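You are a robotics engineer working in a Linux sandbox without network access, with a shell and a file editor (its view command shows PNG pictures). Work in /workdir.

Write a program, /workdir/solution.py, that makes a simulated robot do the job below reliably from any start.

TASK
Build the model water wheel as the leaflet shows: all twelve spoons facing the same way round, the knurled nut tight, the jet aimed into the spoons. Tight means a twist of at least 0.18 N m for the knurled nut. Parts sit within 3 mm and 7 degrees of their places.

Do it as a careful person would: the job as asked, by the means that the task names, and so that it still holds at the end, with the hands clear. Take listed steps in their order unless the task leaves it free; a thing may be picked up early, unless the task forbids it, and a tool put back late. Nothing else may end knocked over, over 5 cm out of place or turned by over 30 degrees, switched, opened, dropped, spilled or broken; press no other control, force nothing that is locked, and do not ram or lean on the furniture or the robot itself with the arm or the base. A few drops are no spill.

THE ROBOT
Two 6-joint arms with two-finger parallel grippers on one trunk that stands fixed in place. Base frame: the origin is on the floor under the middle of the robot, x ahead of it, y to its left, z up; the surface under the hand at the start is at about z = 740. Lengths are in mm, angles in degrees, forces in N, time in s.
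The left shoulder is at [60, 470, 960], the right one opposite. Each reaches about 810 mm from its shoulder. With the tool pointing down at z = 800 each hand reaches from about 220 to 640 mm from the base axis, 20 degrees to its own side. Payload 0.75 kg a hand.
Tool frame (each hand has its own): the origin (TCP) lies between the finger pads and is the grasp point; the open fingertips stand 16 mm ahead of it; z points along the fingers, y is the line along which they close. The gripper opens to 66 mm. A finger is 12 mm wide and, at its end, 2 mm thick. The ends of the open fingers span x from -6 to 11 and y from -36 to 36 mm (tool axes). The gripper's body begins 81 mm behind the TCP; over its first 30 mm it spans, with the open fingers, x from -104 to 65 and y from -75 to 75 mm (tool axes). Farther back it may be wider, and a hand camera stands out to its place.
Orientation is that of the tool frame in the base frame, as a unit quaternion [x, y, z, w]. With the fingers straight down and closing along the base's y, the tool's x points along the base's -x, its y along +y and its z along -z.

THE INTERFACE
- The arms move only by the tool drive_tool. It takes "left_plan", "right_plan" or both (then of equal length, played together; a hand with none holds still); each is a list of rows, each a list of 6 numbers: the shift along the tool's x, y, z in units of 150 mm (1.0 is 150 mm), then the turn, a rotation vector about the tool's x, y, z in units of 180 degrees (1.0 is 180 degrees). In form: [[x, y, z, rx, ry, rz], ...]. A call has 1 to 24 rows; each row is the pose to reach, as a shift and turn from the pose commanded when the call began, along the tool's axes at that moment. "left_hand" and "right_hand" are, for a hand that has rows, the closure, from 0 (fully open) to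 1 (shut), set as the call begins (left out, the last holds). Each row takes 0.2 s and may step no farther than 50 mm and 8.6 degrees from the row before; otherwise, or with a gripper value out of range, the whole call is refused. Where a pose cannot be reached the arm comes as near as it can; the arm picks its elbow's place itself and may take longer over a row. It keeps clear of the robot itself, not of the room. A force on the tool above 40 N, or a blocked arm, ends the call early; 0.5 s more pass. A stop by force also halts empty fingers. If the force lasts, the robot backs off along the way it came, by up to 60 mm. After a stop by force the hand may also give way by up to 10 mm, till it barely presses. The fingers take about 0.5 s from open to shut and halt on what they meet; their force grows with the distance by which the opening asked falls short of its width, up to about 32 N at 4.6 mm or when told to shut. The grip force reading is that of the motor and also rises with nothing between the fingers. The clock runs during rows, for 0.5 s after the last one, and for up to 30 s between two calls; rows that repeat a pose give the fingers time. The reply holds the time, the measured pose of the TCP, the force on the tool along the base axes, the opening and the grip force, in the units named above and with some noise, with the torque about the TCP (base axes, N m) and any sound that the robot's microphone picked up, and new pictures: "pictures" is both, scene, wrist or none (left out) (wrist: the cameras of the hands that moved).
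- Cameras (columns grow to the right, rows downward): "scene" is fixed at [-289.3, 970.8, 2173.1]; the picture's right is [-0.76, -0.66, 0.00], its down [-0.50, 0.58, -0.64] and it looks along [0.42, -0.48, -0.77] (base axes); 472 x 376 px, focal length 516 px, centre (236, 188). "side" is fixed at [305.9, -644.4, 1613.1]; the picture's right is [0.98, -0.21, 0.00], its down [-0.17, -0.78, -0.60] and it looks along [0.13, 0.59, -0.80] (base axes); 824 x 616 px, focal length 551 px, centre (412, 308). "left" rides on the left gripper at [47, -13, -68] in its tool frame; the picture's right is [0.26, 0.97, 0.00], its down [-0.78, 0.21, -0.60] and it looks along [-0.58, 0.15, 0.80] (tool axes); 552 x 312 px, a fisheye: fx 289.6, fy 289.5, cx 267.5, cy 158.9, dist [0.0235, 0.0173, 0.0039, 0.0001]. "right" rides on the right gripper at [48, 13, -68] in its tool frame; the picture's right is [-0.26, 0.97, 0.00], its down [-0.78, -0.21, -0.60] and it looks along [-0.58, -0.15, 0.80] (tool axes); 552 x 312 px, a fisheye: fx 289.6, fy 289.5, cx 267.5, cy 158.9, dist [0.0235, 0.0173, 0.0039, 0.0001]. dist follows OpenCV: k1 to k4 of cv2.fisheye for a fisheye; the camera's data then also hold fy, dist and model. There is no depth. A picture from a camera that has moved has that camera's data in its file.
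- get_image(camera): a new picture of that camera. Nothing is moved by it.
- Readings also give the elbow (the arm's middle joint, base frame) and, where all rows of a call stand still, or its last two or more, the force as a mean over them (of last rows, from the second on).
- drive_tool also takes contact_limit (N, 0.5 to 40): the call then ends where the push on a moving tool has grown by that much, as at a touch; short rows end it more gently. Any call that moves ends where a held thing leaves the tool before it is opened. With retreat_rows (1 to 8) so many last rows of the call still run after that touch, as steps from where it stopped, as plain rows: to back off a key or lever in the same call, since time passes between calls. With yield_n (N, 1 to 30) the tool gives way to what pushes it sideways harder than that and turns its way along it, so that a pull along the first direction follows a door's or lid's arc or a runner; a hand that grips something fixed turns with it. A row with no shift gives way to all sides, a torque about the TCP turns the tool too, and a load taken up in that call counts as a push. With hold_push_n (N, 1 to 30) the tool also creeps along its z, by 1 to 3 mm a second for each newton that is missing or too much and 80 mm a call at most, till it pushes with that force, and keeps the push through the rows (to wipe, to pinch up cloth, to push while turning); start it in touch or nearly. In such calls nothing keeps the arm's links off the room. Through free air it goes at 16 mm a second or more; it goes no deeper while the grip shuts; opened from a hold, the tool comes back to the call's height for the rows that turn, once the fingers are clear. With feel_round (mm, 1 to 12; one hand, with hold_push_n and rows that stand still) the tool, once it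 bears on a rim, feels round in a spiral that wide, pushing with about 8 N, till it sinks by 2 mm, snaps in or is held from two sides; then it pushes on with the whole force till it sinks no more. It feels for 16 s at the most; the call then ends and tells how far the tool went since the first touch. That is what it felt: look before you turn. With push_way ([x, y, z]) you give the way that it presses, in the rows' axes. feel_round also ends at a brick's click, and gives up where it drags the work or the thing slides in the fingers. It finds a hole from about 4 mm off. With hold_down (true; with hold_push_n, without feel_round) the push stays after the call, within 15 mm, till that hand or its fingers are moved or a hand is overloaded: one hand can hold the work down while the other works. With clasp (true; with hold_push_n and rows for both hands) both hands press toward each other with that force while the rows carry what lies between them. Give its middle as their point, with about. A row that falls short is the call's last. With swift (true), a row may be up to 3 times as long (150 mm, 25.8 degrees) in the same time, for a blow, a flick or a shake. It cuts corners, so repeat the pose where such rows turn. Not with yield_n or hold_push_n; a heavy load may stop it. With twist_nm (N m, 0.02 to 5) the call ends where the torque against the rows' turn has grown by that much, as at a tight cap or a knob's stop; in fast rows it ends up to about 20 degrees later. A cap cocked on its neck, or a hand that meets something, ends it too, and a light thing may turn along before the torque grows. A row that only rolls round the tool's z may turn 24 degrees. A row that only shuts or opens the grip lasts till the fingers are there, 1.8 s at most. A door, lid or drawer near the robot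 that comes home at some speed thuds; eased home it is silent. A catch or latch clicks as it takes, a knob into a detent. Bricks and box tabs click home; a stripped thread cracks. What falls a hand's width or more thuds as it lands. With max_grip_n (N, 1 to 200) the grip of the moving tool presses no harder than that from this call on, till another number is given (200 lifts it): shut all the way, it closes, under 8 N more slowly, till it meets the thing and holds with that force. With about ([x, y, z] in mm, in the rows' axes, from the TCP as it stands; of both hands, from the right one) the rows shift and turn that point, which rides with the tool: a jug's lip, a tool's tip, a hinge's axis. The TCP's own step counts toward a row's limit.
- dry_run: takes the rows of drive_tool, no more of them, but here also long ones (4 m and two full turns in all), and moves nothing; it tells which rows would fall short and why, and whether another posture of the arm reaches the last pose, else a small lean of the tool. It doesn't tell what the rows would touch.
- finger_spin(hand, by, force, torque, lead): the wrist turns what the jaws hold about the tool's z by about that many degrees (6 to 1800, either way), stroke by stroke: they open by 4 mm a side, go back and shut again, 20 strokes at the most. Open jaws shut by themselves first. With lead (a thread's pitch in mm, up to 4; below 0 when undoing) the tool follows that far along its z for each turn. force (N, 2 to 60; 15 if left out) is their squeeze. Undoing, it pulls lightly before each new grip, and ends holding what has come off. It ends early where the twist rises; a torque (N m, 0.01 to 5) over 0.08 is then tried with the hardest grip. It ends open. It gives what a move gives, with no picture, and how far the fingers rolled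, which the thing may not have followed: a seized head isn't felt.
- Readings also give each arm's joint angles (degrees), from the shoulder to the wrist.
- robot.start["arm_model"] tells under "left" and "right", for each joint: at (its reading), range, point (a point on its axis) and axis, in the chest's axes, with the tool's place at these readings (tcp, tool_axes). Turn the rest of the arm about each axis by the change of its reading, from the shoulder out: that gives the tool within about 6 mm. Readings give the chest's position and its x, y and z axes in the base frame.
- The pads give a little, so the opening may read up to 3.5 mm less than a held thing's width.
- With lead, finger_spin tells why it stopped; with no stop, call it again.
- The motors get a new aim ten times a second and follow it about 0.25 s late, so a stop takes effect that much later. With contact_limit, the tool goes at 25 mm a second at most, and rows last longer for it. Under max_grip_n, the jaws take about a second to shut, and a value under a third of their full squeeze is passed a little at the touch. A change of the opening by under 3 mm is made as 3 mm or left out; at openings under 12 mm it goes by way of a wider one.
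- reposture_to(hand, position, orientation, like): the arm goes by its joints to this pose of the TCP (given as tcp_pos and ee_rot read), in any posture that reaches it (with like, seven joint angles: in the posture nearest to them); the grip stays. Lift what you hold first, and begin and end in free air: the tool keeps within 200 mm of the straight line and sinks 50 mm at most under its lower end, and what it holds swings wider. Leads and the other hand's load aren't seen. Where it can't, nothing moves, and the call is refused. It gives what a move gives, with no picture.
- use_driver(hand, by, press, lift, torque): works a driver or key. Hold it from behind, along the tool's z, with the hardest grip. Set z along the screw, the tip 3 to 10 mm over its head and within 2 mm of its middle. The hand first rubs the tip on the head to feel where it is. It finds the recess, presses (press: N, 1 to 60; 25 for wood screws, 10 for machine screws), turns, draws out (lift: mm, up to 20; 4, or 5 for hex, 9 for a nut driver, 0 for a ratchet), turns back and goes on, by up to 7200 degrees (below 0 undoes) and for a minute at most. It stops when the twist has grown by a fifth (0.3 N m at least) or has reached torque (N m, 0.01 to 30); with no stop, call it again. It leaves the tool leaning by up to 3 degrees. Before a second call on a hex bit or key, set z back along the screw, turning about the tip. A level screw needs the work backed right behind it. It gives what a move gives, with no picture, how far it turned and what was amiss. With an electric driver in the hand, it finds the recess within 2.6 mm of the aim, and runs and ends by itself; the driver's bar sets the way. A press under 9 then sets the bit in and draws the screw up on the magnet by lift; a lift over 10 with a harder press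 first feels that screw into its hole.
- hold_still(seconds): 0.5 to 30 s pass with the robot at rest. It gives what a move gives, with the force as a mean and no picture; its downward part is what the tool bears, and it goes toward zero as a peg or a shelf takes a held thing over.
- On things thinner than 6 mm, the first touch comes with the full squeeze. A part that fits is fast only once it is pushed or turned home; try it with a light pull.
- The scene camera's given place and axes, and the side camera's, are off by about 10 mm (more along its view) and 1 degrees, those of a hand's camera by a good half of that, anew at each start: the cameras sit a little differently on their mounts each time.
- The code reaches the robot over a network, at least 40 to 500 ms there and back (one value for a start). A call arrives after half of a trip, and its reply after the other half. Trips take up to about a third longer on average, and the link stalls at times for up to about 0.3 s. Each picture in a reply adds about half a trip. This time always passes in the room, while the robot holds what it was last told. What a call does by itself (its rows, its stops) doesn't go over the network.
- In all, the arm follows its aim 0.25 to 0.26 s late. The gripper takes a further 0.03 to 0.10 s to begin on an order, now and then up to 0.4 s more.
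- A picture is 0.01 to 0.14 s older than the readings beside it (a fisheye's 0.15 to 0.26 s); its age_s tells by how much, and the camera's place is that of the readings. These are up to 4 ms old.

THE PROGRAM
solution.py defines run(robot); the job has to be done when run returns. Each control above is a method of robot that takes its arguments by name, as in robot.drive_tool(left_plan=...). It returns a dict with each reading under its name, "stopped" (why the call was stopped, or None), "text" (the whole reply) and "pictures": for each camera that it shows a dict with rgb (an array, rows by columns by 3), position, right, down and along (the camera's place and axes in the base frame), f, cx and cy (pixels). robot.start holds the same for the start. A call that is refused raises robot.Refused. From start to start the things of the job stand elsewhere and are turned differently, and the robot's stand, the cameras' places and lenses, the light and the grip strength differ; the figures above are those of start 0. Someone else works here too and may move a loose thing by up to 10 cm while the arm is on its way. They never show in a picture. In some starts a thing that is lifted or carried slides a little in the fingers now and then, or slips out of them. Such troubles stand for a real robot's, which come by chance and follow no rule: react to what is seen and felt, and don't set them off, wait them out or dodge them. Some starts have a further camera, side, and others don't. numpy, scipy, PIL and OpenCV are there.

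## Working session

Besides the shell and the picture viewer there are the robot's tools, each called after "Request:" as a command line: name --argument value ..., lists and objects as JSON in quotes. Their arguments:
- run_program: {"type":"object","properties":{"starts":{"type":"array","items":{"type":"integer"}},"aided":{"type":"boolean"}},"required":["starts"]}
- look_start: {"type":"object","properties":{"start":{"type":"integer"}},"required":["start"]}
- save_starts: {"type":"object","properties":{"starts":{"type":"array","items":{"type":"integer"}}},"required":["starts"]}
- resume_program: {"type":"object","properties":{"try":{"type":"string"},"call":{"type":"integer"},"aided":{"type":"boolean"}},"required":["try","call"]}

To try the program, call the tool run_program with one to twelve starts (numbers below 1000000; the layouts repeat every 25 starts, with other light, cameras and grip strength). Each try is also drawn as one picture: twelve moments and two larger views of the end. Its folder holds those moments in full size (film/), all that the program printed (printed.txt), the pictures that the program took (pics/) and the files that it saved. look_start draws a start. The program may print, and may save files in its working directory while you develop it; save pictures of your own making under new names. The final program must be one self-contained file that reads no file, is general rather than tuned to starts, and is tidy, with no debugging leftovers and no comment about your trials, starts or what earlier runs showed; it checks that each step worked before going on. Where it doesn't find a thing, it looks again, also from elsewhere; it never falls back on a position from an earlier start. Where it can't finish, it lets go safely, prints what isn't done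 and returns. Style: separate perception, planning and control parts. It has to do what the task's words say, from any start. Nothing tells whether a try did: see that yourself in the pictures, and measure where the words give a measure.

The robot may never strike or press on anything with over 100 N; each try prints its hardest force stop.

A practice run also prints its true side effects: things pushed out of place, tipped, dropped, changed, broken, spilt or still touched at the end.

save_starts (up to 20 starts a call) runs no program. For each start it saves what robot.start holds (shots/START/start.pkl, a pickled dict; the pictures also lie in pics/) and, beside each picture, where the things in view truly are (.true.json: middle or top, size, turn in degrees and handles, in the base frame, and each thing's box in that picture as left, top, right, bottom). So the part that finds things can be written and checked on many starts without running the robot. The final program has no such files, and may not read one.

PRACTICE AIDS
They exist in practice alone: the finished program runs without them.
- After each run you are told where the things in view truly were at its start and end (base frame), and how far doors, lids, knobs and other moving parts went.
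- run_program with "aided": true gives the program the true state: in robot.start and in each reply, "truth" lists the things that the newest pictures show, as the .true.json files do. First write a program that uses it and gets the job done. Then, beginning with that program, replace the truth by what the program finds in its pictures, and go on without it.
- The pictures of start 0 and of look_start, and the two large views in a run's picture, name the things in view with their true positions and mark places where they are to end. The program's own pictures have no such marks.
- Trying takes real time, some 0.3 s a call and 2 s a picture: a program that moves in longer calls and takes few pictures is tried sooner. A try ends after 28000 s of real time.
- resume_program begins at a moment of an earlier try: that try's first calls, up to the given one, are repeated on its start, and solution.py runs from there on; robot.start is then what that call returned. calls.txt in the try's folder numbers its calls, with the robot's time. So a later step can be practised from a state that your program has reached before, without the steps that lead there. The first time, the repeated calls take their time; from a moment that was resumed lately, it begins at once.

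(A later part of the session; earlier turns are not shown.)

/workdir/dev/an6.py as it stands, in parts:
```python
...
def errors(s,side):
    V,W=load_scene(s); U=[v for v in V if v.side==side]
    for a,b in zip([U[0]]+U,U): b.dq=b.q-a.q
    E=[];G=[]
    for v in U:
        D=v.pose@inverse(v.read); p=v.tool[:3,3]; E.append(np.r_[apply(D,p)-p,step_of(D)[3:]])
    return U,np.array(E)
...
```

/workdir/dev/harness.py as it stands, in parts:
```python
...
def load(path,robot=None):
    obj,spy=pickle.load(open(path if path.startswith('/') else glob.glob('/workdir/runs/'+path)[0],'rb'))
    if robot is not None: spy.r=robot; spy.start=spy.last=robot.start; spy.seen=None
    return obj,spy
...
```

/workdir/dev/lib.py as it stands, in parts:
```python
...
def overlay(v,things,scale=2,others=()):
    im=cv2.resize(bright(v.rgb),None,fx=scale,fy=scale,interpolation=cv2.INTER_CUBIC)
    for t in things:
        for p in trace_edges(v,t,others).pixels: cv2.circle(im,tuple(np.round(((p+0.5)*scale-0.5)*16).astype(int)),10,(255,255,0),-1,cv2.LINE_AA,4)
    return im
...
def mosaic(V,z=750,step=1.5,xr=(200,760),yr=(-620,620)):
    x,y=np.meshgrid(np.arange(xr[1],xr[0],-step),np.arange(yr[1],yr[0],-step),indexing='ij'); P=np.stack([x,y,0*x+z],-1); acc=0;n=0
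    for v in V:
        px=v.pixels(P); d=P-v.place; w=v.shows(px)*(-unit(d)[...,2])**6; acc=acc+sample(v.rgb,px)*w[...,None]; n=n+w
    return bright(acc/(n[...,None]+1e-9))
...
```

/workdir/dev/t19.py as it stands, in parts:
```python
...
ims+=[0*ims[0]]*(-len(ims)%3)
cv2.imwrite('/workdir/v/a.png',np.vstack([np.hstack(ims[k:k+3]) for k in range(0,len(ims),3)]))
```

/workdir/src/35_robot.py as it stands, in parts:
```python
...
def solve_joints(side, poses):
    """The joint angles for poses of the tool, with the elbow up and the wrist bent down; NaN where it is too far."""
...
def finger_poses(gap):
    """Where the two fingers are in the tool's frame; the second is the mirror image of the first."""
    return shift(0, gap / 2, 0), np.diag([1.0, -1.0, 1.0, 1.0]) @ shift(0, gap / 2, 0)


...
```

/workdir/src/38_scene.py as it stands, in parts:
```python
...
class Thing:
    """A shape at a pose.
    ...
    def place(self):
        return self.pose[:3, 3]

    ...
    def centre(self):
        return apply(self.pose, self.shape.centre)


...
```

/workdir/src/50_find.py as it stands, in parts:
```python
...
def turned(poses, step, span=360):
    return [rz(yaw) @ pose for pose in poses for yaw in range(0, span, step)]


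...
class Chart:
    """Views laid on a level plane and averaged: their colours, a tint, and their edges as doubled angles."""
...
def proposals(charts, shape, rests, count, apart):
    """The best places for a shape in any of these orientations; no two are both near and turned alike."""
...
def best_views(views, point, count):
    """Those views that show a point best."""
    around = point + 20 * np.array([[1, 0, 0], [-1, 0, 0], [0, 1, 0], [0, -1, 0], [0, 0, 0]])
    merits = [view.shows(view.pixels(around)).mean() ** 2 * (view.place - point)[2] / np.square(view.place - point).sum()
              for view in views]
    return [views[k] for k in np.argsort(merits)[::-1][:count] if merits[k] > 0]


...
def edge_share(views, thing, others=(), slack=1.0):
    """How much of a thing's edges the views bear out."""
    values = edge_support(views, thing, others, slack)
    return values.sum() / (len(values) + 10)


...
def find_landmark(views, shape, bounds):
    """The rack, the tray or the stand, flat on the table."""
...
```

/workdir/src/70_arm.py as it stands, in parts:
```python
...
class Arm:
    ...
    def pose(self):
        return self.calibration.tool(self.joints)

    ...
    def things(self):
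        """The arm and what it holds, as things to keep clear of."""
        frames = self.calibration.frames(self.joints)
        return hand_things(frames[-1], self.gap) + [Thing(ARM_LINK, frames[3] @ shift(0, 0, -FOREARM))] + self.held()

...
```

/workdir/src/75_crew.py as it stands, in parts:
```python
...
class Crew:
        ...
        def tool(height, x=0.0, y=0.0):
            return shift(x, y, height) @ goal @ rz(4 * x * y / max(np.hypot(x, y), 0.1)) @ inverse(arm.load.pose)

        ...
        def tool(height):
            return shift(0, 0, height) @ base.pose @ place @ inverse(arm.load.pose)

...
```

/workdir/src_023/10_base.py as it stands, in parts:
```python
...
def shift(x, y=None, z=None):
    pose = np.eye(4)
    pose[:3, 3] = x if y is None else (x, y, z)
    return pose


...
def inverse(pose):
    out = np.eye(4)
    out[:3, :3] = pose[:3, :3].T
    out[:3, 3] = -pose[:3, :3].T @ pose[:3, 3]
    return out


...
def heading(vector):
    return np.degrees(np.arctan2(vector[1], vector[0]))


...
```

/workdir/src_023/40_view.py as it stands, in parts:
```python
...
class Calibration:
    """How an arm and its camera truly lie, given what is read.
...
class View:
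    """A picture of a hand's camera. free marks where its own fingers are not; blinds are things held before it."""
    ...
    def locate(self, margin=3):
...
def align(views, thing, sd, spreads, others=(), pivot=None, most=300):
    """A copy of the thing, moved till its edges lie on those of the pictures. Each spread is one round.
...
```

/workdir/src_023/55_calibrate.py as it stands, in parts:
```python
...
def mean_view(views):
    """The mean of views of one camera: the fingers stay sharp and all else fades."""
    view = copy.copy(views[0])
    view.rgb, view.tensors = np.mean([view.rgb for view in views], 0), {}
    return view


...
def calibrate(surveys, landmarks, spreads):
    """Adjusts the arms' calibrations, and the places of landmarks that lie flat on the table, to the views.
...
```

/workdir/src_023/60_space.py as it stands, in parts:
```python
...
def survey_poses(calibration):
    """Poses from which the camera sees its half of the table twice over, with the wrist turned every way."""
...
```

```bash
cd /workdir; cat src/40*.py; cat src/35*.py
```

```text
# ----------------------------------------------------------------------------------------------------------------
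# Perception: pictures, and models laid over them
# ----------------------------------------------------------------------------------------------------------------

FAINT = 0.025
Trace = namedtuple('Trace', 'ids points across pixels steps')
Match = namedtuple('Match', 'slopes offsets weights')


class Calibration:
    """How an arm and its camera truly lie, given what is read.

    The errors are those of the six joints, a step of the shoulder, and a step of the camera on its mount. wood is
    the table's colour as this camera sees it.
    """

    SD = np.r_[0.8, 0.8, 0.8, 3, 2.5, 3, 4, 4, 4, 0.4, 0.4, 0.05, 5, 5, 5, 0.6, 0.6, 0.6]
    GIVE = np.array([0, 0, -0.04, -0.2, -0.28, 0])

    def __init__(self, side, mount):
        self.side, self.mount, self.errors = side, mount, np.zeros(18)
        self.wood = np.zeros(3, np.float32)

    @property
    def base(self):
        return turn_about(SHOULDERS[self.side], nudge(self.errors[6:12]))

    @property
    def eye(self):
        """The camera's pose in the tool's frame."""
        return self.mount @ nudge(self.errors[12:])

    def frames(self, joints):
        bent = joints + self.errors[:6] + self.GIVE * weight_torques(self.side, joints)
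        return self.base @ joint_frames(self.side, bent)

    def tool(self, joints):
        return self.frames(joints)[-1]

    def rough_joints(self, poses):
        """The readings at which the tool is at these poses, without the give of the wrist."""
        return solve_joints(self.side, inverse(self.base) @ np.asarray(poses)) - self.errors[:6]

    def joints(self, pose):
        rough = self.rough_joints(pose)
        return rough - self.GIVE * weight_torques(self.side, rough)

    def slopes(self, joints):
        """The step of the camera (in the base frame) for each of the errors."""
        frames = self.frames(joints)
        turns = [adjoint(frame)[:, 3 + axis] for frame, axis in zip(frames, JOINT_AXES)]
        return np.c_[np.transpose(turns), adjoint(shift(SHOULDERS[self.side])), adjoint(frames[-1] @ self.eye)]


class View:
    """A picture of a hand's camera. free marks where its own fingers are not; blinds are things held before it."""

    def __init__(self, picture, calibration, joints, gap):
        self.rgb = np.ascontiguousarray(picture['rgb'][..., :3])
        self.focal = np.array([picture['f'], picture['fy']])
        self.middle = np.array([picture['cx'], picture['cy']])
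        self.lens = np.array(picture['dist'])
        self.calibration, self.joints, self.gap = calibration, joints, gap
        self.tensors, self.blinds = {}, []
        self.locate()

    @property
    def place(self):
        return self.pose[:3, 3]

    def locate(self, margin=3):
        self.tool = self.calibration.tool(self.joints)
        self.pose = self.tool @ self.calibration.eye
        self.free = np.ones(self.rgb.shape[:2], np.uint8)
        for pose in finger_poses(self.gap):
            for slab in np.round(self.pixels(apply(self.tool @ pose, FINGER_SLABS))).astype(np.int32):
                cv2.fillConvexPoly(self.free, cv2.convexHull(slab), 0)
        self.free = cv2.erode(self.free, np.ones((2 * margin + 1,) * 2), borderValue=0)

    def bend(self, angle):
        square, k = angle * angle, self.lens
        return 1 + square * (k[0] + square * (k[1] + square * (k[2] + square * k[3])))

    def pixels(self, points):
        local = (points - self.place) @ self.pose[:3, :3]
        radius = np.hypot(local[..., 0], local[..., 1]) + 1e-9
        angle = np.arctan2(radius, local[..., 2])
        return self.middle + self.focal * local[..., :2] * (angle * self.bend(angle) / radius)[..., None]

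    def shows(self, pixels):
        return sample(self.free, pixels, cv2.INTER_NEAREST) > 0

    def colours(self, rgb):
        """Brightness, red over green and green over blue, as logarithms, and less those of the table's wood."""
        mix = np.array([[0.35, 0.45, 0.2], [1.6, -1.6, 0], [0, 0.8, -0.8]], np.float32)
        return cv2.transform(np.log(rgb.astype(np.float32) + 18), mix) - self.calibration.wood

    def tensor(self, blur):
        """How sharply the picture changes, and in which way (as a doubled angle)."""
        if blur not in self.tensors:
            smooth = cv2.GaussianBlur(self.colours(self.rgb), (0, 0), blur)
            gx, gy = (cv2.Sobel(smooth, -1, a, 1 - a, scale=np.hypot(blur, 1) / 8) for a in (1, 0))
            total = np.ones((1, 3), np.float32)
            self.tensors[blur] = cv2.merge([cv2.transform(gx * gx - gy * gy, total), cv2.transform(2 * gx * gy, total)])
        return self.tensors[blur]


def sample(image, pixels, how=cv2.INTER_LINEAR):
    """The image's values at any array of pixels; zero outside."""
    flat = pixels.reshape(-1, 2).astype(np.float32)
    padded = np.zeros((len(flat) // 512 + 1, 512, 2), np.float32)
    padded.reshape(-1, 2)[:len(flat)] = flat
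    values = cv2.remap(image, padded, None, how).reshape((-1,) + image.shape[2:])
    return values[:len(flat)].reshape(pixels.shape[:-1] + image.shape[2:])


def in_line(view, a, b):
    """Whether two things may overlap in a view."""
    ways = [thing.centre - view.place for thing in (a, b)]
    sizes = [np.arcsin(min(1.0, thing.shape.radius / np.linalg.norm(way))) for thing, way in zip((a, b), ways)]
    return angle_between(*ways) < np.degrees(sum(sizes))


def unhidden(view, thing, points, others):
    """Which points of a thing are not behind one of the others."""
    seen = np.ones(len(points), bool)
    for other in (*others, *view.blinds):
        if other is not thing and seen.any() and in_line(view, thing, other):
            back = inverse(other.pose)
            seen[seen] = ~other.shape.hides(apply(back, points[seen] + 1.5 * UP), apply(back, view.place))
    return seen


def trace_edges(view, thing, others=(), most=None):
    """Where the edges of a thing should show in a view. A step is one pixel across the edge."""
    ids, across = thing.shape.edges(apply(inverse(thing.pose), view.place), most)
    points = apply(thing.pose, thing.shape.points[ids])
    pixels = view.pixels(points)
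    seen = view.shows(pixels)
    seen[seen] = unhidden(view, thing, points[seen], others)
    points, pixels, across = points[seen], pixels[seen], across[seen] @ thing.pose[:3, :3].T
    reach = np.linalg.norm(points - view.place, axis=1, keepdims=True) / view.focal[0]
    return Trace(ids[seen], points, across / reach, pixels, view.pixels(points + across * reach) - pixels)


def edge_strength(view, pixels, steps, blur):
    way = unit(steps)
    tensor = sample(view.tensor(blur), pixels)
    along = tensor[..., 0] * (way[..., 0] ** 2 - way[..., 1] ** 2) + tensor[..., 1] * 2 * way[..., 0] * way[..., 1]
    return np.sqrt(np.maximum(2 * along - np.hypot(tensor[..., 0], tensor[..., 1]), 0))


def edge_scores(views, thing, moves):
    """How well a thing's edges lie on those of the views, roughly, after each of some small moves."""
    scores = np.zeros(len(moves))
    for view in views:
        trace = trace_edges(view, thing, most=200)
        for part in np.array_split(np.arange(len(moves)), len(moves) // 1000 + 1):
            pixels = view.pixels(apply_each(moves[part], trace.points))
            strength = edge_strength(view, pixels, trace.steps, 2.0) * view.shows(pixels)
            scores[part] += (strength / (strength + 0.05)).sum(1)
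    return scores


def match_edges(view, trace, spread):
    """For each traced point, the three best edges of the picture nearby; spread (pixels) is how far off it may be."""
    blur = 0.8 if spread < 2.5 else 2.0
    stride = max(0.5, blur / 2)
    count = np.ceil((2.5 * spread + 1) / stride) + 1
    offsets = np.arange(-count, count + 1) * stride
    pixels = trace.pixels[:, None] + trace.steps[:, None] * offsets[:, None]
    strength = edge_strength(view, pixels, trace.steps[:, None], blur)
    left, here, right = strength[:, :-2], strength[:, 1:-1], strength[:, 2:]
    peaks = here * ((here > left) & (here >= right) & view.shows(pixels[:, 1:-1]))
    best = np.argsort(-peaks, axis=1)[:, :3]
    left, here, right, peaks = (np.take_along_axis(a, best, 1) for a in (left, here, right, peaks))
    fine = np.clip(0.5 * (right - left) / np.maximum(2 * here - left - right, 1e-6), -0.5, 0.5)
    slopes = np.c_[trace.across, np.radians(cross(trace.points, trace.across))]
    return Match(slopes, offsets[best + 1] + fine * stride, peaks ** 2 / (peaks ** 2 + FAINT ** 2))


def best_step(blocks, sd, gone, spread):
    """The change of some unknowns that lays traced points on their edges.

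    A block is a match, the unknowns that bear on it, and the step in the base frame that each of them causes.
    """
    step = np.zeros(len(gone))
    blocks = [(match, columns, match.slopes @ steps) for match, columns, steps in blocks]
    for narrowing in (1.0, 0.85, 0.7, 0.6):
        matrix, pull = np.diag(1 / np.square(sd)), -gone / np.square(sd)
        for match, columns, slopes in blocks:
            misses = (match.offsets - (slopes @ step[columns])[:, None]) / (spread * narrowing)
            likely = match.weights * np.exp(-0.5 * misses ** 2)
            share = slopes.T / ((likely.sum(1) + 0.25) * (4 + spread ** 2))
            matrix[np.ix_(columns, columns)] += (share * likely.sum(1)) @ slopes
            pull[columns] += share @ (likely * match.offsets).sum(1)
        step = np.linalg.solve(matrix, pull)
    return step


def trace_all(views, thing, others, most):
    """The traces of a thing and of its riders, each with its view."""
    pieces = thing.pieces()
    others = [other for other in others if other is not thing] + pieces
    traces = [(view, trace_edges(view, piece, others, most)) for view in views for piece in pieces]
    return [(view, trace) for view, trace in traces if len(trace.ids)]


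def align(views, thing, sd, spreads, others=(), pivot=None, most=300):
    """A copy of the thing, moved till its edges lie on those of the pictures. Each spread is one round.

    sd says how far it may be off, as a step along the axes of the pivot (by default upright, at the thing's centre).
    """
    pivot = shift(thing.centre) if pivot is None else pivot
    others = [other for other in others if other is not thing]
    found, gone = thing.at(thing.pose), np.zeros(6)
    for spread in spreads:
        steps = adjoint(shift(apply(pivot, gone[:3]) - pivot[:3, 3]) @ pivot)
        blocks = [(match_edges(view, trace, spread), np.arange(6), steps)
                  for view, trace in trace_all(views, found, others, most)]
        gone = gone + best_step(blocks, sd, gone, spread)
        found.pose = pivot @ nudge(gone) @ inverse(pivot) @ thing.pose
    return found


def support(view, trace, slack=1.0):
    """For each traced point, how clearly (0 to 1) the picture has an edge there."""
    match = match_edges(view, trace, slack)
    return (match.weights * np.exp(-0.5 * (match.offsets / slack) ** 2)).max(1)
# ----------------------------------------------------------------------------------------------------------------
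# The robot
# ----------------------------------------------------------------------------------------------------------------

LEFT, RIGHT = 'left', 'right'
INWARD = {LEFT: -1, RIGHT: 1}
SHOULDERS = {LEFT: np.array([60.0, 470.0, 960.0]), RIGHT: np.array([60.0, -470.0, 960.0])}
ELBOW, FOREARM, HAND = np.array([60.0, 0.0, 300.0]), 300.0, 199.8
LEAST_JOINTS = np.array([-110.0, -85.0, 28.0, -125.0, 13.0, -173.0])
MOST_JOINTS = np.array([110.0, 69.5, 165.0, 125.0, 120.0, 173.0])
JOINT_SLACK = np.array([10.0, 1.5, 9.0, 10.0, 5.0, 2.0])
JOINT_AXES = np.array([2, 1, 1, 2, 1, 2])
FULL_GAP = 66.0


def joint_frames(side, joints):
    """The frames of the six joints, each after its turn, and that of the tool."""
    frames = [shift(SHOULDERS[side]) @ rz(joints[0])]
    for link in (ry(joints[1]), shift(ELBOW) @ ry(joints[2]), shift(0, 0, FOREARM) @ rz(joints[3]), ry(joints[4]),
                 rz(joints[5]), shift(0, 0, HAND)):
        frames.append(frames[-1] @ link)
    return np.array(frames)


def tool_pose(side, joints):
    return joint_frames(side, joints)[-1]


def solve_joints(side, poses):
    """The joint angles for poses of the tool, with the elbow up and the wrist bent down; NaN where it is too far."""
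    wrist = poses[..., :3, 3] - HAND * poses[..., :3, 2] - SHOULDERS[side]
    upper, crook = np.linalg.norm(ELBOW), np.arctan2(ELBOW[0], ELBOW[2])
    cosine = (dot(wrist, wrist) - upper ** 2 - FOREARM ** 2) / (2 * upper * FOREARM)
    bend = np.arccos(np.where(abs(cosine) <= 1, cosine, np.nan))
    swing = np.arctan2(wrist[..., 1], wrist[..., 0])
    lift = (np.arctan2(np.hypot(wrist[..., 0], wrist[..., 1]), wrist[..., 2])
            - np.arctan2(FOREARM * np.sin(bend), upper + FOREARM * cosine))
    level = np.stack([np.cos(swing), np.sin(swing), 0 * swing], -1)
    along = level * np.sin(lift + bend)[..., None] + UP * np.cos(lift + bend)[..., None]
    sideways = cross(UP, level)
    turn = np.stack([cross(sideways, along), sideways, along], -2) @ poses[..., :3, :3]
    return np.degrees(np.stack([swing, lift - crook, bend + crook, np.arctan2(turn[..., 1, 2], turn[..., 0, 2]),
                                np.arccos(np.clip(turn[..., 2, 2], -1, 1)),
                                np.arctan2(turn[..., 2, 1], -turn[..., 2, 0])], -1))


def joint_room(joints, slack=0.0):
    """How far the joints are from the ends of the ranges that are planned with, or from some slack beyond."""
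    return np.nan_to_num((np.minimum(joints - LEAST_JOINTS, MOST_JOINTS - joints) + slack).min(-1), nan=-180.0)


def weight_torques(side, joints, load=0.0):
    """The torques (N m) that the arm's own weight and a load (kg) put on its joints."""
    frames = joint_frames(side, joints)
    axes, torques = frames[np.arange(6), :3, JOINT_AXES], np.zeros(6)
    for link, mass, centre in ((1, 0.8, ELBOW / 2), (2, 0.7, (0, 0, 170)), (4, 0.15, (0, 0, 45)),
                               (5, 0.65, (-12, 0, 100)), (5, load, (0, 0, HAND + 15))):
        levers = apply(frames[link], centre) - frames[:link + 1, :3, 3]
        torques[:link + 1] -= 9.81e-3 * mass * cross(axes[:link + 1], levers)[:, 2]
    return torques


def sag_and_friction(side, joints, load):
    """How far (degrees) the joints hang below their commands, and how far friction holds them back."""
    torques = weight_torques(side, joints, load)
    return (np.array([0, 0.22, -0.1, 0, 0, 0]) + [0, 0.175, 0.12, 0.8, 0.6, 0] * torques,
            np.array([0.16, 0.55, 0.25, 0.14, 0.26, 0.18]) + [0, 0.095, 0.05, 0, 0, 0] * abs(torques))


def pointing(bearing, lean, roll):
    """The tool's orientation: down, leaning out along a bearing, and rolled about its own z."""
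    return rz(bearing) @ ry(180 - lean) @ rz(roll)


def bearing_of(side, point):
    return heading(point - SHOULDERS[side])


FINGER_SECTIONS = np.array([(15.15, -1.43, 8.59, 0.16, 1.39), (-36, -20.1, 18.42, 5.4, 25), (-47, -25, 28.5, 6, 28),
                            (-62, -29, 29, 6, 28.5), (-81, -24, 24, 6, 28.5)])
FINGER = Shape('finger', [loft(FINGER_SECTIONS)])
FINGER_END = Shape('finger', [loft(FINGER_SECTIONS[:2], 2.0)], 0.5)
PALM = Shape('palm', [block(56, 150, -115, -81, spacing=14), block(80, 70, -200, -115, spacing=16),
                      block(45, 54, -115, -56, 43, spacing=12), block(80, 54, -135, -81, -64, spacing=14)], 3.0)
ARM_LINK = Shape('forearm', [block(70, 80, 0, FOREARM + 30, spacing=25)], 5.0)


def finger_ring(z, count=4):
    """Points round a finger at one height."""
    a, b, c, d = (np.interp(-z, -FINGER_SECTIONS[:, 0], bound) for bound in FINGER_SECTIONS.T[1:])
    along = np.linspace(a, b, count)
    return np.c_[np.r_[along, b, along[::-1], a], np.repeat([c, (c + d) / 2, d, (c + d) / 2], [count, 1, count, 1]),
                 np.full(2 * count + 2, z)]


FINGER_RINGS = np.array([finger_ring(z) for z in (15.1, 12, 9, 5, 1, -4, -9, -15, -21, -28, -36, -42, -47, -55, -62, -72)])
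FINGER_POINTS = FINGER_RINGS.reshape(-1, 3)
FINGER_SLABS = np.concatenate([FINGER_RINGS[:-2], FINGER_RINGS[1:-1]], 1)


def finger_poses(gap):
    """Where the two fingers are in the tool's frame; the second is the mirror image of the first."""
    return shift(0, gap / 2, 0), np.diag([1.0, -1.0, 1.0, 1.0]) @ shift(0, gap / 2, 0)


def finger_points(gap):
    return np.concatenate([apply(pose, FINGER_POINTS) for pose in finger_poses(gap)])
```

```bash
cd /workdir; cat > dev/sv.py <<'E'
from main import *
def ck(run,k): return pickle.load(open(f'/workdir/runs/{run}/ck_{k}.pkl','rb'))[0]
def survey_of(run,count=18):
    job=ck(run,1); V=[]
    for side in (RIGHT,LEFT):
        C=Calibration(side,job.arms[side].calibration.mount); n=len(survey_poses(C))
        fs=sorted(glob.glob(f'/workdir/runs/{run}/pics/*_{side}.json'),key=lambda f:int(f.split('/')[-1].split('_')[0]))[1:n+1]
        for f in fs:
            j=json.load(open(f)); c=shift(j['position']); c[:3,:3]=Rotation.from_matrix(np.c_[j['right'],j['down'],j['along']]).as_matrix()
            j['rgb']=cv2.imread(f[:-4]+'png')[...,::-1]; V.append(View(j,C,solve_joints(side,c@inverse(C.mount)),66.0))
    return V,job
E
cat > dev/t43.py <<'E'
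from sv import *
for s in sys.argv[1:]:
    job=ck(f'024_start{s}',1)
    for k in OTHER: print(s,k[0],job.arms[k].calibration.errors.round(1))
    print('   ',[(t.shape.name,t.place[:2].round(0),round(heading(t.pose[:2,0]),1)) for t in job.scene.things[:3]],len(job.scene.all(SPOON)))
E
export OMP_NUM_THREADS=1 OPENBLAS_NUM_THREADS=1; cd dev; python3 t43.py 27 29 31 34 35 37 38 39 40 42 43 44 | sed 's/array//g; s/np.float64//g'
```

```text
27 l [ 0.5  0.4 -0.3 -1.5  2.7  3.5  2.6 -1.  -2.8 -0.1 -0.4  0.   3.7  5.1 -6.3 -0.1 -0.3 -0.3]
27 r [ 1.2 -0.   0.2 -3.8  0.1 -0.5 -2.6  1.  -0.1 -0.5 -0.1  0.  -0.7 -8.6 -2.6 -0.6  0.6  0.2]
    [('rack', ([451., 258.]), (0.2)), ('tray', ([ 442., -329.]), (1.8)), ('stand', ([462., -42.]), (0.2))] 12
29 l [ 0.2 -1.3  0.7 -3.9  2.   0.9 -0.2  2.  12.   0.2 -0.8  0.  -0.3 -6.9 14.6 -0.9 -0.1  0.1]
29 r [ -0.4   0.3  -0.9  -2.7   5.    2.2   0.2  -2.   -2.   -0.3   0.2  -0.   -1.7  -3.6 -10.1  -0.7   0.    0.4]
    [('rack', ([328., 203.]), (177.1)), ('tray', ([ 391., -386.]), (-3.0)), ('stand', ([397., -99.]), (-2.3))] 0
31 l [-0.7  0.   0.1  2.5  0.8 -1.8 -0.9 -1.1 -0.9  0.2  0.  -0.   1.2  2.9  1.6  0.7  0.3 -0.2]
31 r [ 0.1  0.3  0.2  0.   1.   4.5  0.9  1.1 -0.4 -0.3 -0.4  0.  -1.6  2.7  6.7 -0.2 -0.5 -0.1]
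    [('rack', ([502., 312.]), (0.0)), ('tray', ([ 502., -289.]), (0.1)), ('stand', ([523.,   4.]), (-8.1))] 12
34 l [  2.    0.4   0.1  -6.6   0.4   0.2   2.9   3.9  -0.   -0.5  -0.3   0.   -0.4   6.6 -12.1   0.    0.3   0.1]
34 r [-0.1  0.1 -0.   0.2 -0.9 -3.  -2.8 -3.9  0.9 -0.   0.1 -0.   1.  -1.2 17.1  0.4  0.2  0.3]
    [('rack', ([405., 257.]), (-0.1)), ('tray', ([ 405., -343.]), (-0.0)), ('stand', ([409., -52.]), (7.3))] 12
35 l [-0.2 -0.  -0.8  0.6  2.3 -2.3  1.3 -1.6 -3.7  0.   0.2 -0.  -1.4  3.3  4.4  0.2  0.2 -0.1]
35 r [ 1.  -0.2 -0.5 -3.4  1.2 -4.6 -1.3  1.6  0.8 -0.4  0.7  0.   0.7 -0.4 -0.4 -0.6 -0.6 -0.6]
    [('rack', ([453., 208.]), (0.0)), ('tray', ([ 453., -392.]), (-0.2)), ('stand', ([463., -97.]), (0.5))] 12
37 l [-0.  -0.4 -0.2  0.2  0.5 -3.9 -0.5 -0.1 -2.4  0.1  0.4 -0.   0.9 -3.6  1.8  0.3  0.1 -0.4]
37 r [-0.3 -0.1 -0.2  0.9  0.5 -1.   0.5  0.1  0.1 -0.1  0.3 -0.   3.6 -3.8  9.2  0.   0.5 -0.2]
    [('rack', ([405., 311.]), (-0.0)), ('tray', ([ 405., -289.]), (0.0)), ('stand', ([420.,   5.]), (8.0))] 12
38 l [-0.8 -0.  -0.1  2.3 -0.6  2.  -1.5 -0.6 -4.1  0.1 -0.3 -0.  -3.3  0.8  8.9 -0.5  0.3  0.5]
38 r [-0.2  0.2  0.6  0.1  0.  -4.   1.5  0.6  1.3 -0.2 -0.3 -0.  -4.8  3.9 -3.6  0.6  0.2 -0.3]
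    [('rack', ([507., 310.]), (-0.1)), ('tray', ([ 497., -297.]), (-0.3)), ('stand', ([509.,  14.]), (-4.9))] 12
39 l [-0.6 -0.3 -0.1  2.   0.8 -0.2 -2.1  0.6 -1.9  0.2  0.3 -0.  -0.9 -2.8 -8.6 -0.1  0.1  0.1]
39 r [-0.8  0.3 -0.8  1.9  3.7 -2.3  2.1 -0.6 -1.3  0.3  0.3 -0.   2.1  1.7 -4.   0.   0.6  0.3]
    [('rack', ([451., 261.]), (-0.1)), ('tray', ([ 440., -325.]), (1.6)), ('stand', ([464., -22.]), (0.7))] 12
40 l [ 0.1 -0.3  0.3 -0.8 -1.2 -1.7  0.  -0.8 -0.8  0.1  0.1  0.   3.7 -1.5 -3.8  0.   0.3  0.3]
40 r [-0.1 -0.  -0.2 -0.7  0.4  2.1 -0.   0.8  0.8 -0.2  0.3 -0.   0.9  0.5 14.5  0.1 -0.5  0.4]
    [('rack', ([458., 258.]), (-0.2)), ('tray', ([ 455., -342.]), (-0.3)), ('stand', ([475., -47.]), (-1.1))] 12
42 l [-0.2 -0.3 -0.1  2.   0.8  3.3  0.1 -1.4 -3.5  0.1  0.2 -0.  -0.7  5.7 -4.1 -0.1 -0.2 -0.5]
42 r [ 0.3  0.7 -1.2 -0.7  0.4 -1.5 -0.1  1.3 -0.8 -0.   0.   0.  -0.9 -1.2 -2.1 -0.1  0.1 -0.3]
    [('rack', ([454., 313.]), (0.4)), ('tray', ([ 446., -272.]), (-1.6)), ('stand', ([467.,  13.]), (0.4))] 12
43 l [ 1.4 -0.1  0.4 -4.9  1.3  2.1  2.8  1.  -0.7 -0.4 -0.   0.   3.  -2.5 -0.6 -0.3 -0.  -0. ]
43 r [ 0.4  0.5  0.1 -2.1  0.6  1.6 -2.8 -1.   3.3 -0.4 -0.1  0.   2.6 -6.   2.4 -0.7  0.5  0.1]
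    [('rack', ([502., 305.]), (-0.1)), ('tray', ([ 500., -295.]), (-0.3)), ('stand', ([443.,  29.]), (2.7))] 12
44 l [-0.5 -0.1  0.4  1.5 -1.   0.4 -0.6 -1.  -3.   0.1 -0.3 -0.  -3.7 -2.8 -0.9  0.1 -0.4 -0.3]
44 r [ 0.1  0.3 -0.4 -0.5  0.2  0.   0.6  1.  -0.7 -0.2 -0.1  0.  -6.7 -5.4  0.9 -0.2 -0.  -0.1]
    [('rack', ([508., 261.]), (0.0)), ('tray', ([ 508., -340.]), (-0.0)), ('stand', ([509., -35.]), (9.2))] 12
```

```bash
cd /workdir; cat > dev/t44.py <<'E'
from sv import *
V,job=survey_of(sys.argv[1])
side,shape=LEFT,RACK
own=[v for v in V if v.calibration.side==side]; sv=own+[mean_view(own)]
for step in (calibrate_eye, calibrate_wrist, calibrate_colour):
    step(sv); [v.locate() for v in sv]; print(own[0].calibration.errors.round(1))
bounds=np.array([[150, -330], [800, 330]]) - [0, 300 * INWARD[side]]
chart = Chart(own, TABLE + MAT, np.array(bounds), 4.0)
for sc, guess in proposals([chart], shape, turned([rx(0)], 3, 180), 6, 20):
    near = best_views(own, guess.centre, 8)
    for yaw in (0, 90, 180, 270):
        pose = shift(*guess.centre[:2], TABLE) @ rz(heading(guess.pose[:2, 0]) + yaw)
        thing = align(near, Thing(shape, pose), FLAT_SD, (7, 5, 3), pivot=pose, most=250)
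        print(f'{sc:.3f}',guess.centre,round(heading(pose[:2,0])),thing.place,round(heading(thing.pose[:2,0]),1),f'{edge_share(near, thing, slack=2.0):.2f}')
cv2.imwrite('/workdir/v/a.png',np.vstack([mosaic(own,750,1.0,(180,640),(-250,620)),np.hstack([overlay(sv[-1],[Thing(FINGER_END,sv[-1].tool@p) for p in finger_poses(66)],1.5),np.zeros((468,42,3),np.uint8)])]))
E
export OMP_NUM_THREADS=1 OPENBLAS_NUM_THREADS=1; cd dev; python3 t44.py 024_start29
```

```text
[ 0.   0.   0.   0.   0.   0.   0.   0.   0.   0.   0.   0.  -0.7 -6.3 14.5 -0.3  0.1  0.2]
[ 0.   0.   0.  -4.   5.2  1.4  0.   0.   0.   0.   0.   0.  -0.7 -6.3 14.5 -0.3  0.1  0.2]
[ 0.   0.   0.  -4.   5.2  1.4  0.   0.   0.   0.   0.   0.  -0.7 -6.3 14.5 -0.3  0.1  0.2]
0.183 [382. 198. 750.] 3 [378.72 198.32 740.  ] 4.4 0.29
0.183 [382. 198. 750.] 93 [382.27 195.54 740.  ] 92.4 0.21
0.183 [382. 198. 750.] -177 [385.2  197.93 740.  ] -175.1 0.23
0.183 [382. 198. 750.] -87 [385.35 198.01 740.  ] -87.4 0.24
0.173 [382. 178. 750.] 6 [381.45 176.25 739.99] 3.9 0.29
0.173 [382. 178. 750.] 96 [385.1  180.58 740.  ] 94.4 0.21
0.173 [382. 178. 750.] -174 [384.48 180.08 740.  ] -174.8 0.22
0.173 [382. 178. 750.] -84 [383.95 180.08 740.  ] -82.6 0.22
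0.167 [386. 138. 750.] 3 [385.83 135.32 740.  ] 2.7 0.28
0.167 [386. 138. 750.] 93 [388.78 141.84 740.  ] 94.4 0.20
0.167 [386. 138. 750.] -177 [387.74 139.6  740.  ] -175.3 0.20
0.167 [386. 138. 750.] -87 [389.4  139.65 740.  ] -85.6 0.20
0.166 [310. 206. 750.] 177 [307.62 208.1  740.  ] 176.4 0.32
0.166 [310. 206. 750.] -93 [307.76 200.9  740.  ] -92.0 0.24
0.166 [310. 206. 750.] -3 [311.28 209.61 740.  ] -3.6 0.24
0.166 [310. 206. 750.] 87 [306.37 201.32 740.  ] 87.7 0.23
0.165 [390. 102. 750.] 6 [385.1  100.75 740.  ] 5.6 0.27
0.165 [390. 102. 750.] 96 [389.16 100.36 740.  ] 97.2 0.16
0.165 [390. 102. 750.] -174 [390.17 102.58 740.  ] -172.7 0.18
0.165 [390. 102. 750.] -84 [392.14 100.22 740.  ] -85.7 0.22
0.151 [310. 170. 750.] 177 [313.97 169.09 740.  ] 178.6 0.30
0.151 [310. 170. 750.] -93 [313.27 164.59 740.  ] -92.7 0.23
0.151 [310. 170. 750.] -3 [312.78 173.13 740.  ] -2.9 0.23
0.151 [310. 170. 750.] 87 [313.24 172.07 740.  ] 85.9 0.24
```

View /workdir/v/a.png

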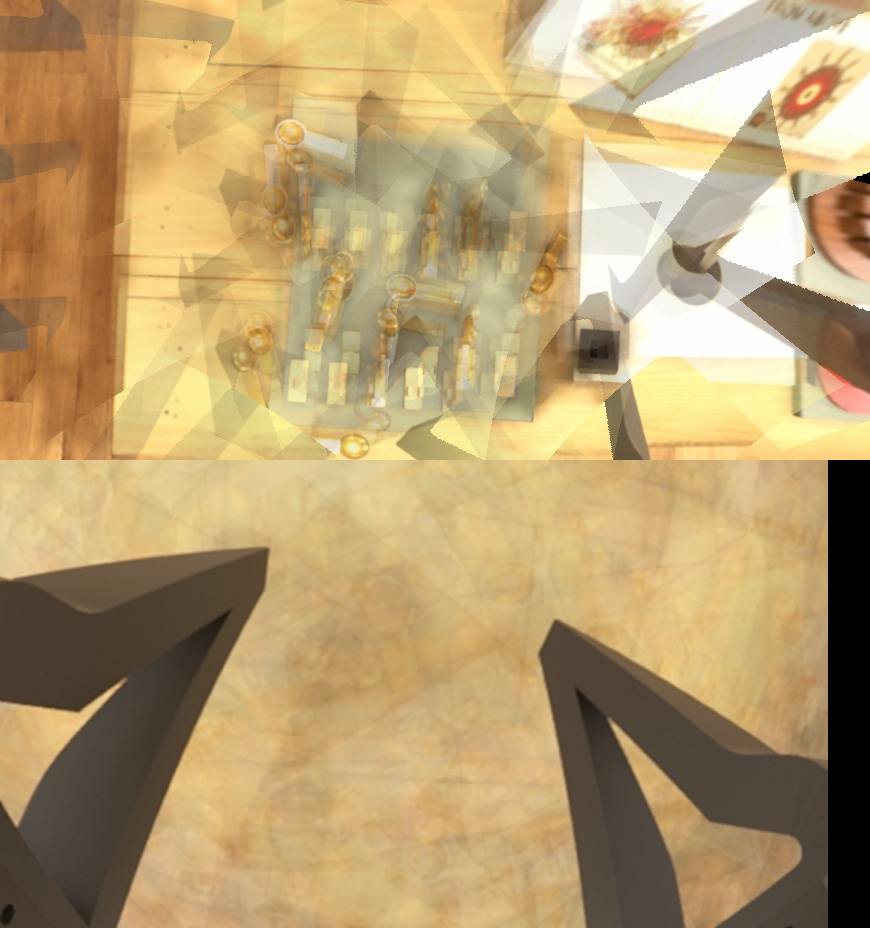

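```bash
cd /workdir; cat > dev/t45.py <<'E'
from sv import *
V,job=survey_of(sys.argv[1])
side,shape=LEFT,RACK
own=[v for v in V if v.calibration.side==side]; sv=own+[mean_view(own)]; C=own[0].calibration
for step in (calibrate_eye, calibrate_wrist, calibrate_colour):
    step(sv); [v.locate() for v in sv]
e0=C.errors.copy()
for x,y,a in ((378.7,198.3,4.4),(398,210,-1),(307.6,208.1,176.4),(381,176,3.9)):
    C.errors[:]=e0; [v.locate() for v in sv]; t=time.time()
    rack=Thing(RACK,shift(x,y,TABLE)@rz(a)); st=find_landmark(own, STAND, [[150, -350], [800, 300]]); print('stand',st.place)
    for sp in ((6,4,3,2),(6,4,3,2),(9,7,6,4,3,2)):
        calibrate({side:sv},{side:[rack,st]},sp)
        print(C.errors.round(1),rack.place[:2],round(heading(rack.pose[:2,0]),1),st.place[:2],f'{edge_share(own,rack,slack=2.0):.2f} {edge_share(own,st,slack=2.0):.2f} {time.time()-t:.1f}s')
E
export OMP_NUM_THREADS=1 OPENBLAS_NUM_THREADS=1; cd dev; python3 t45.py 024_start29; grep -n "def survey_poses" -A18 ../src/60*.py
```

```text
stand [375.82 -84.32 739.99]
[-0.  -0.8  1.2 -3.5  4.2  0.1 -0.   0.   4.8 -0.9  0.5 -0.   0.9 -6.6 14.4 -0.5 -1.   0.2] [378.21 198.95] 6.1 [379.68 -88.11] 0.33 0.36 1.3s
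[ 0.  -2.4  2.8 -3.5  2.1  0.6 -0.1  0.1 -0.1 -1.6 -0.3  0.  -0.5 -6.8 14.8 -0.6 -0.1  0.1] [385.15 194.72] 6.4 [385.61 -94.12] 0.34 0.50 1.7s
[ 0.  -2.5  4.6 -3.  -0.9  0.9  0.  -0.1 15.6 -1.1  0.1 -0.  -1.1 -7.1 14.9 -1.   0.4  0. ] [383.32 198.34] 6.0 [391.08 -93.8 ] 0.36 0.60 2.2s
stand [375.82 -84.32 739.99]
[ 0.  -0.8 -0.1 -4.8  5.3  2.2 -0.   0.   0.4 -0.1  0.9  0.   0.  -7.  14.9 -0.8 -0.4  0.2] [392.21 204.01] -1.0 [370.81 -91.08] 0.30 0.36 1.1s
[ 0.  -1.9  0.2 -5.4  4.5  2.9 -0.1  0.1 -1.2  0.   0.6  0.  -0.5 -7.3 14.9 -1.1 -0.   0.1] [392.12 198.61] -2.5 [372.69 -96.41] 0.34 0.43 1.5s
[-0.  -1.   4.  -3.2 -1.9  1.5  0.  -0.1 29.4 -0.1 -0.  -0.  -1.7 -7.2 14.4 -1.4  0.5 -0.4] [390.59 203.54] -3.1 [394.67 -96.85] 0.52 0.62 2.0s
stand [375.82 -84.32 739.99]
[-0.  -0.4  0.4 -3.5  4.2  0.  -0.1  0.  11.8  0.1 -0.  -0.   0.9 -6.3 14.3 -0.3 -1.1  0.1] [315.25 208.04] 177.6 [384.03 -89.71] 0.35 0.36 1.2s
[-0.  -1.2 -0.2 -4.2  2.9  1.9 -0.  -0.  10.8  0.3 -0.5 -0.  -1.3 -6.9 14.6 -0.9  0.3 -0.3] [325.91 199.5 ] 176.6 [ 390.84 -103.98] 0.40 0.58 1.6s
[ 0.  -1.   3.8 -3.2 -1.8  1.4  0.1 -0.1 28.9 -0.1 -0.   0.  -1.6 -7.1 14.2 -1.4  0.5 -0.4] [314.09 207.79] 177.0 [395.52 -96.63] 0.47 0.62 2.1s
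stand [375.82 -84.32 739.99]
[ 0.  -1.   1.1 -3.7  5.   0.6  0.   0.  -1.7 -1.4  0.6  0.   0.4 -6.6 14.6 -0.4 -0.6  0.2] [376.95 175.05] 4.1 [375.07 -86.85] 0.33 0.34 1.1s
[ 0.  -1.3  1.6 -3.2  4.5  0.7 -0.   0.1 -1.6 -2.6  0.6  0.  -0.7 -6.3 14.8  0.  -0.  -0.1] [378.4  172.03] 3.9 [377.08 -90.79] 0.33 0.39 1.5s
[ 0.  -3.   3.7 -3.   1.2  1.4  0.  -0.1  4.2 -1.8  0.2 -0.  -1.3 -6.8 15.1 -0.4  0.6  0.3] [382.28 173.37] 3.7 [386.14 -95.22] 0.33 0.54 2.1s
89:def survey_poses(calibration):
90-    """Poses from which the camera sees its half of the table twice over, with the wrist turned every way."""
91-    side = calibration.side
92-    stops = [(-14, 300, -12, 0), (-10, 470, 0, 0), (0, 620, 15, 10), (25, 630, 10, -20), (48, 660, 18, 0), (30, 470, -10, 15),
93-             (40, 320, -15, -10), (57, 500, 10, 85), (42, 480, 20, 95), (26, 400, 0, 90), (10, 420, 10, 80),
94-             (-8, 290, 12, 160), (-2, 450, 30, 165), (14, 570, 35, 165), (30, 400, 25, 165), (48, 580, 35, 160),
95-             (38, 560, 15, -100), (6, 440, 10, -90)]
96-    return [viewpoint(calibration, apply(shift(SHOULDERS[side] * [1, 1, 0]) @ rz(INWARD[side] * bearing), [reach, 0, TABLE]),
97-                      250, lean, INWARD[side] * roll) for bearing, reach, lean, roll in stops]
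```

```bash
cd /workdir; cat > dev/t45.py <<'E'
from sv import *
V,job=survey_of(sys.argv[1])
side,shape=LEFT,RACK
own=[v for v in V if v.calibration.side==side]; sv=own+[mean_view(own)]; C=own[0].calibration
for step in (calibrate_eye, calibrate_wrist, calibrate_colour):
    step(sv); [v.locate() for v in sv]
e0=C.errors.copy(); t=time.time()
rack=Thing(RACK,shift(398,210,TABLE)@rz(-1)); st=find_landmark(own, STAND, [[150, -350], [800, 300]]); print('stand',st.place)
for sp in ((9,7,6,4,3,2),)*4+((3,2,1.5,1.2),)*2:
    calibrate({side:sv},{side:[rack,st]},sp)
    print(C.errors.round(1),rack.place[:2],round(heading(rack.pose[:2,0]),1),st.place[:2],f'{edge_share(own,rack,slack=2.0):.2f} {edge_share(own,st,slack=2.0):.2f} {time.time()-t:.1f}s')
print(np.array([edge_share([v],rack,slack=1.5) for v in own])); print(np.array([edge_share([v],st,slack=1.5) for v in own]))
cv2.imwrite('/workdir/v/a.png',mosaic(own,750,1.0,(180,640),(-250,620)))
E
export OMP_NUM_THREADS=1 OPENBLAS_NUM_THREADS=1; cd dev; python3 t45.py 024_start29
```

```text
stand [375.82 -84.32 739.99]
[-0.  -2.3  2.1 -4.1  2.   2.   0.  -0.1  6.9 -0.7 -0.4 -0.  -0.9 -6.9 15.1 -0.6  0.2  0.1] [398.74 198.29] -3.2 [383.86 -99.65] 0.37 0.55 1.5s
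[-0.  -0.9  3.9 -3.2 -2.   1.3  0.  -0.1 29.6 -0.1  0.  -0.  -1.7 -7.  13.9 -1.5  0.5 -0.5] [390.84 203.57] -2.9 [395.86 -96.85] 0.53 0.62 2.1s
[ 0.  -0.2  3.5 -2.7 -2.8  1.2  0.1 -0.1 26.2  0.1  0.4 -0.  -1.7 -2.9  5.9 -2.   1.  -1.4] [390.61 204.74] -2.1 [402.14 -95.88] 0.60 0.69 2.6s
[-0.  -0.1  1.4 -2.6 -0.5  2.6 -0.  -0.   9.3  0.2  0.5 -0.  -3.2  2.5 -2.3 -2.   2.1 -2.6] [391.02 204.65] -2.0 [402.07 -95.69] 0.65 0.72 3.1s
[-0.   0.   0.1 -2.7  1.   0.5 -0.   0.  -0.1 -0.   0.1 -0.  -2.8  7.1 -1.6 -1.2  1.  -0.7] [393.51 203.21] -2.3 [403.69 -97.  ] 0.73 0.82 3.5s
[-0.   0.2 -0.4 -2.7  1.5 -0.6 -0.   0.  -3.2 -0.2 -0.2 -0.  -2.8  9.2 -0.7 -0.8  0.5  0.2] [394.79 202.56] -2.3 [405.03 -97.53] 0.74 0.83 3.8s
[0.55 0.4  0.   0.37 0.64 0.66 0.72 0.65 0.68 0.69 0.6  0.57 0.69 0.71 0.59 0.68 0.7  0.57]
[0.   0.   0.   0.55 0.81 0.52 0.63 0.81 0.47 0.   0.   0.   0.   0.71 0.69 0.82 0.74 0.68]
```

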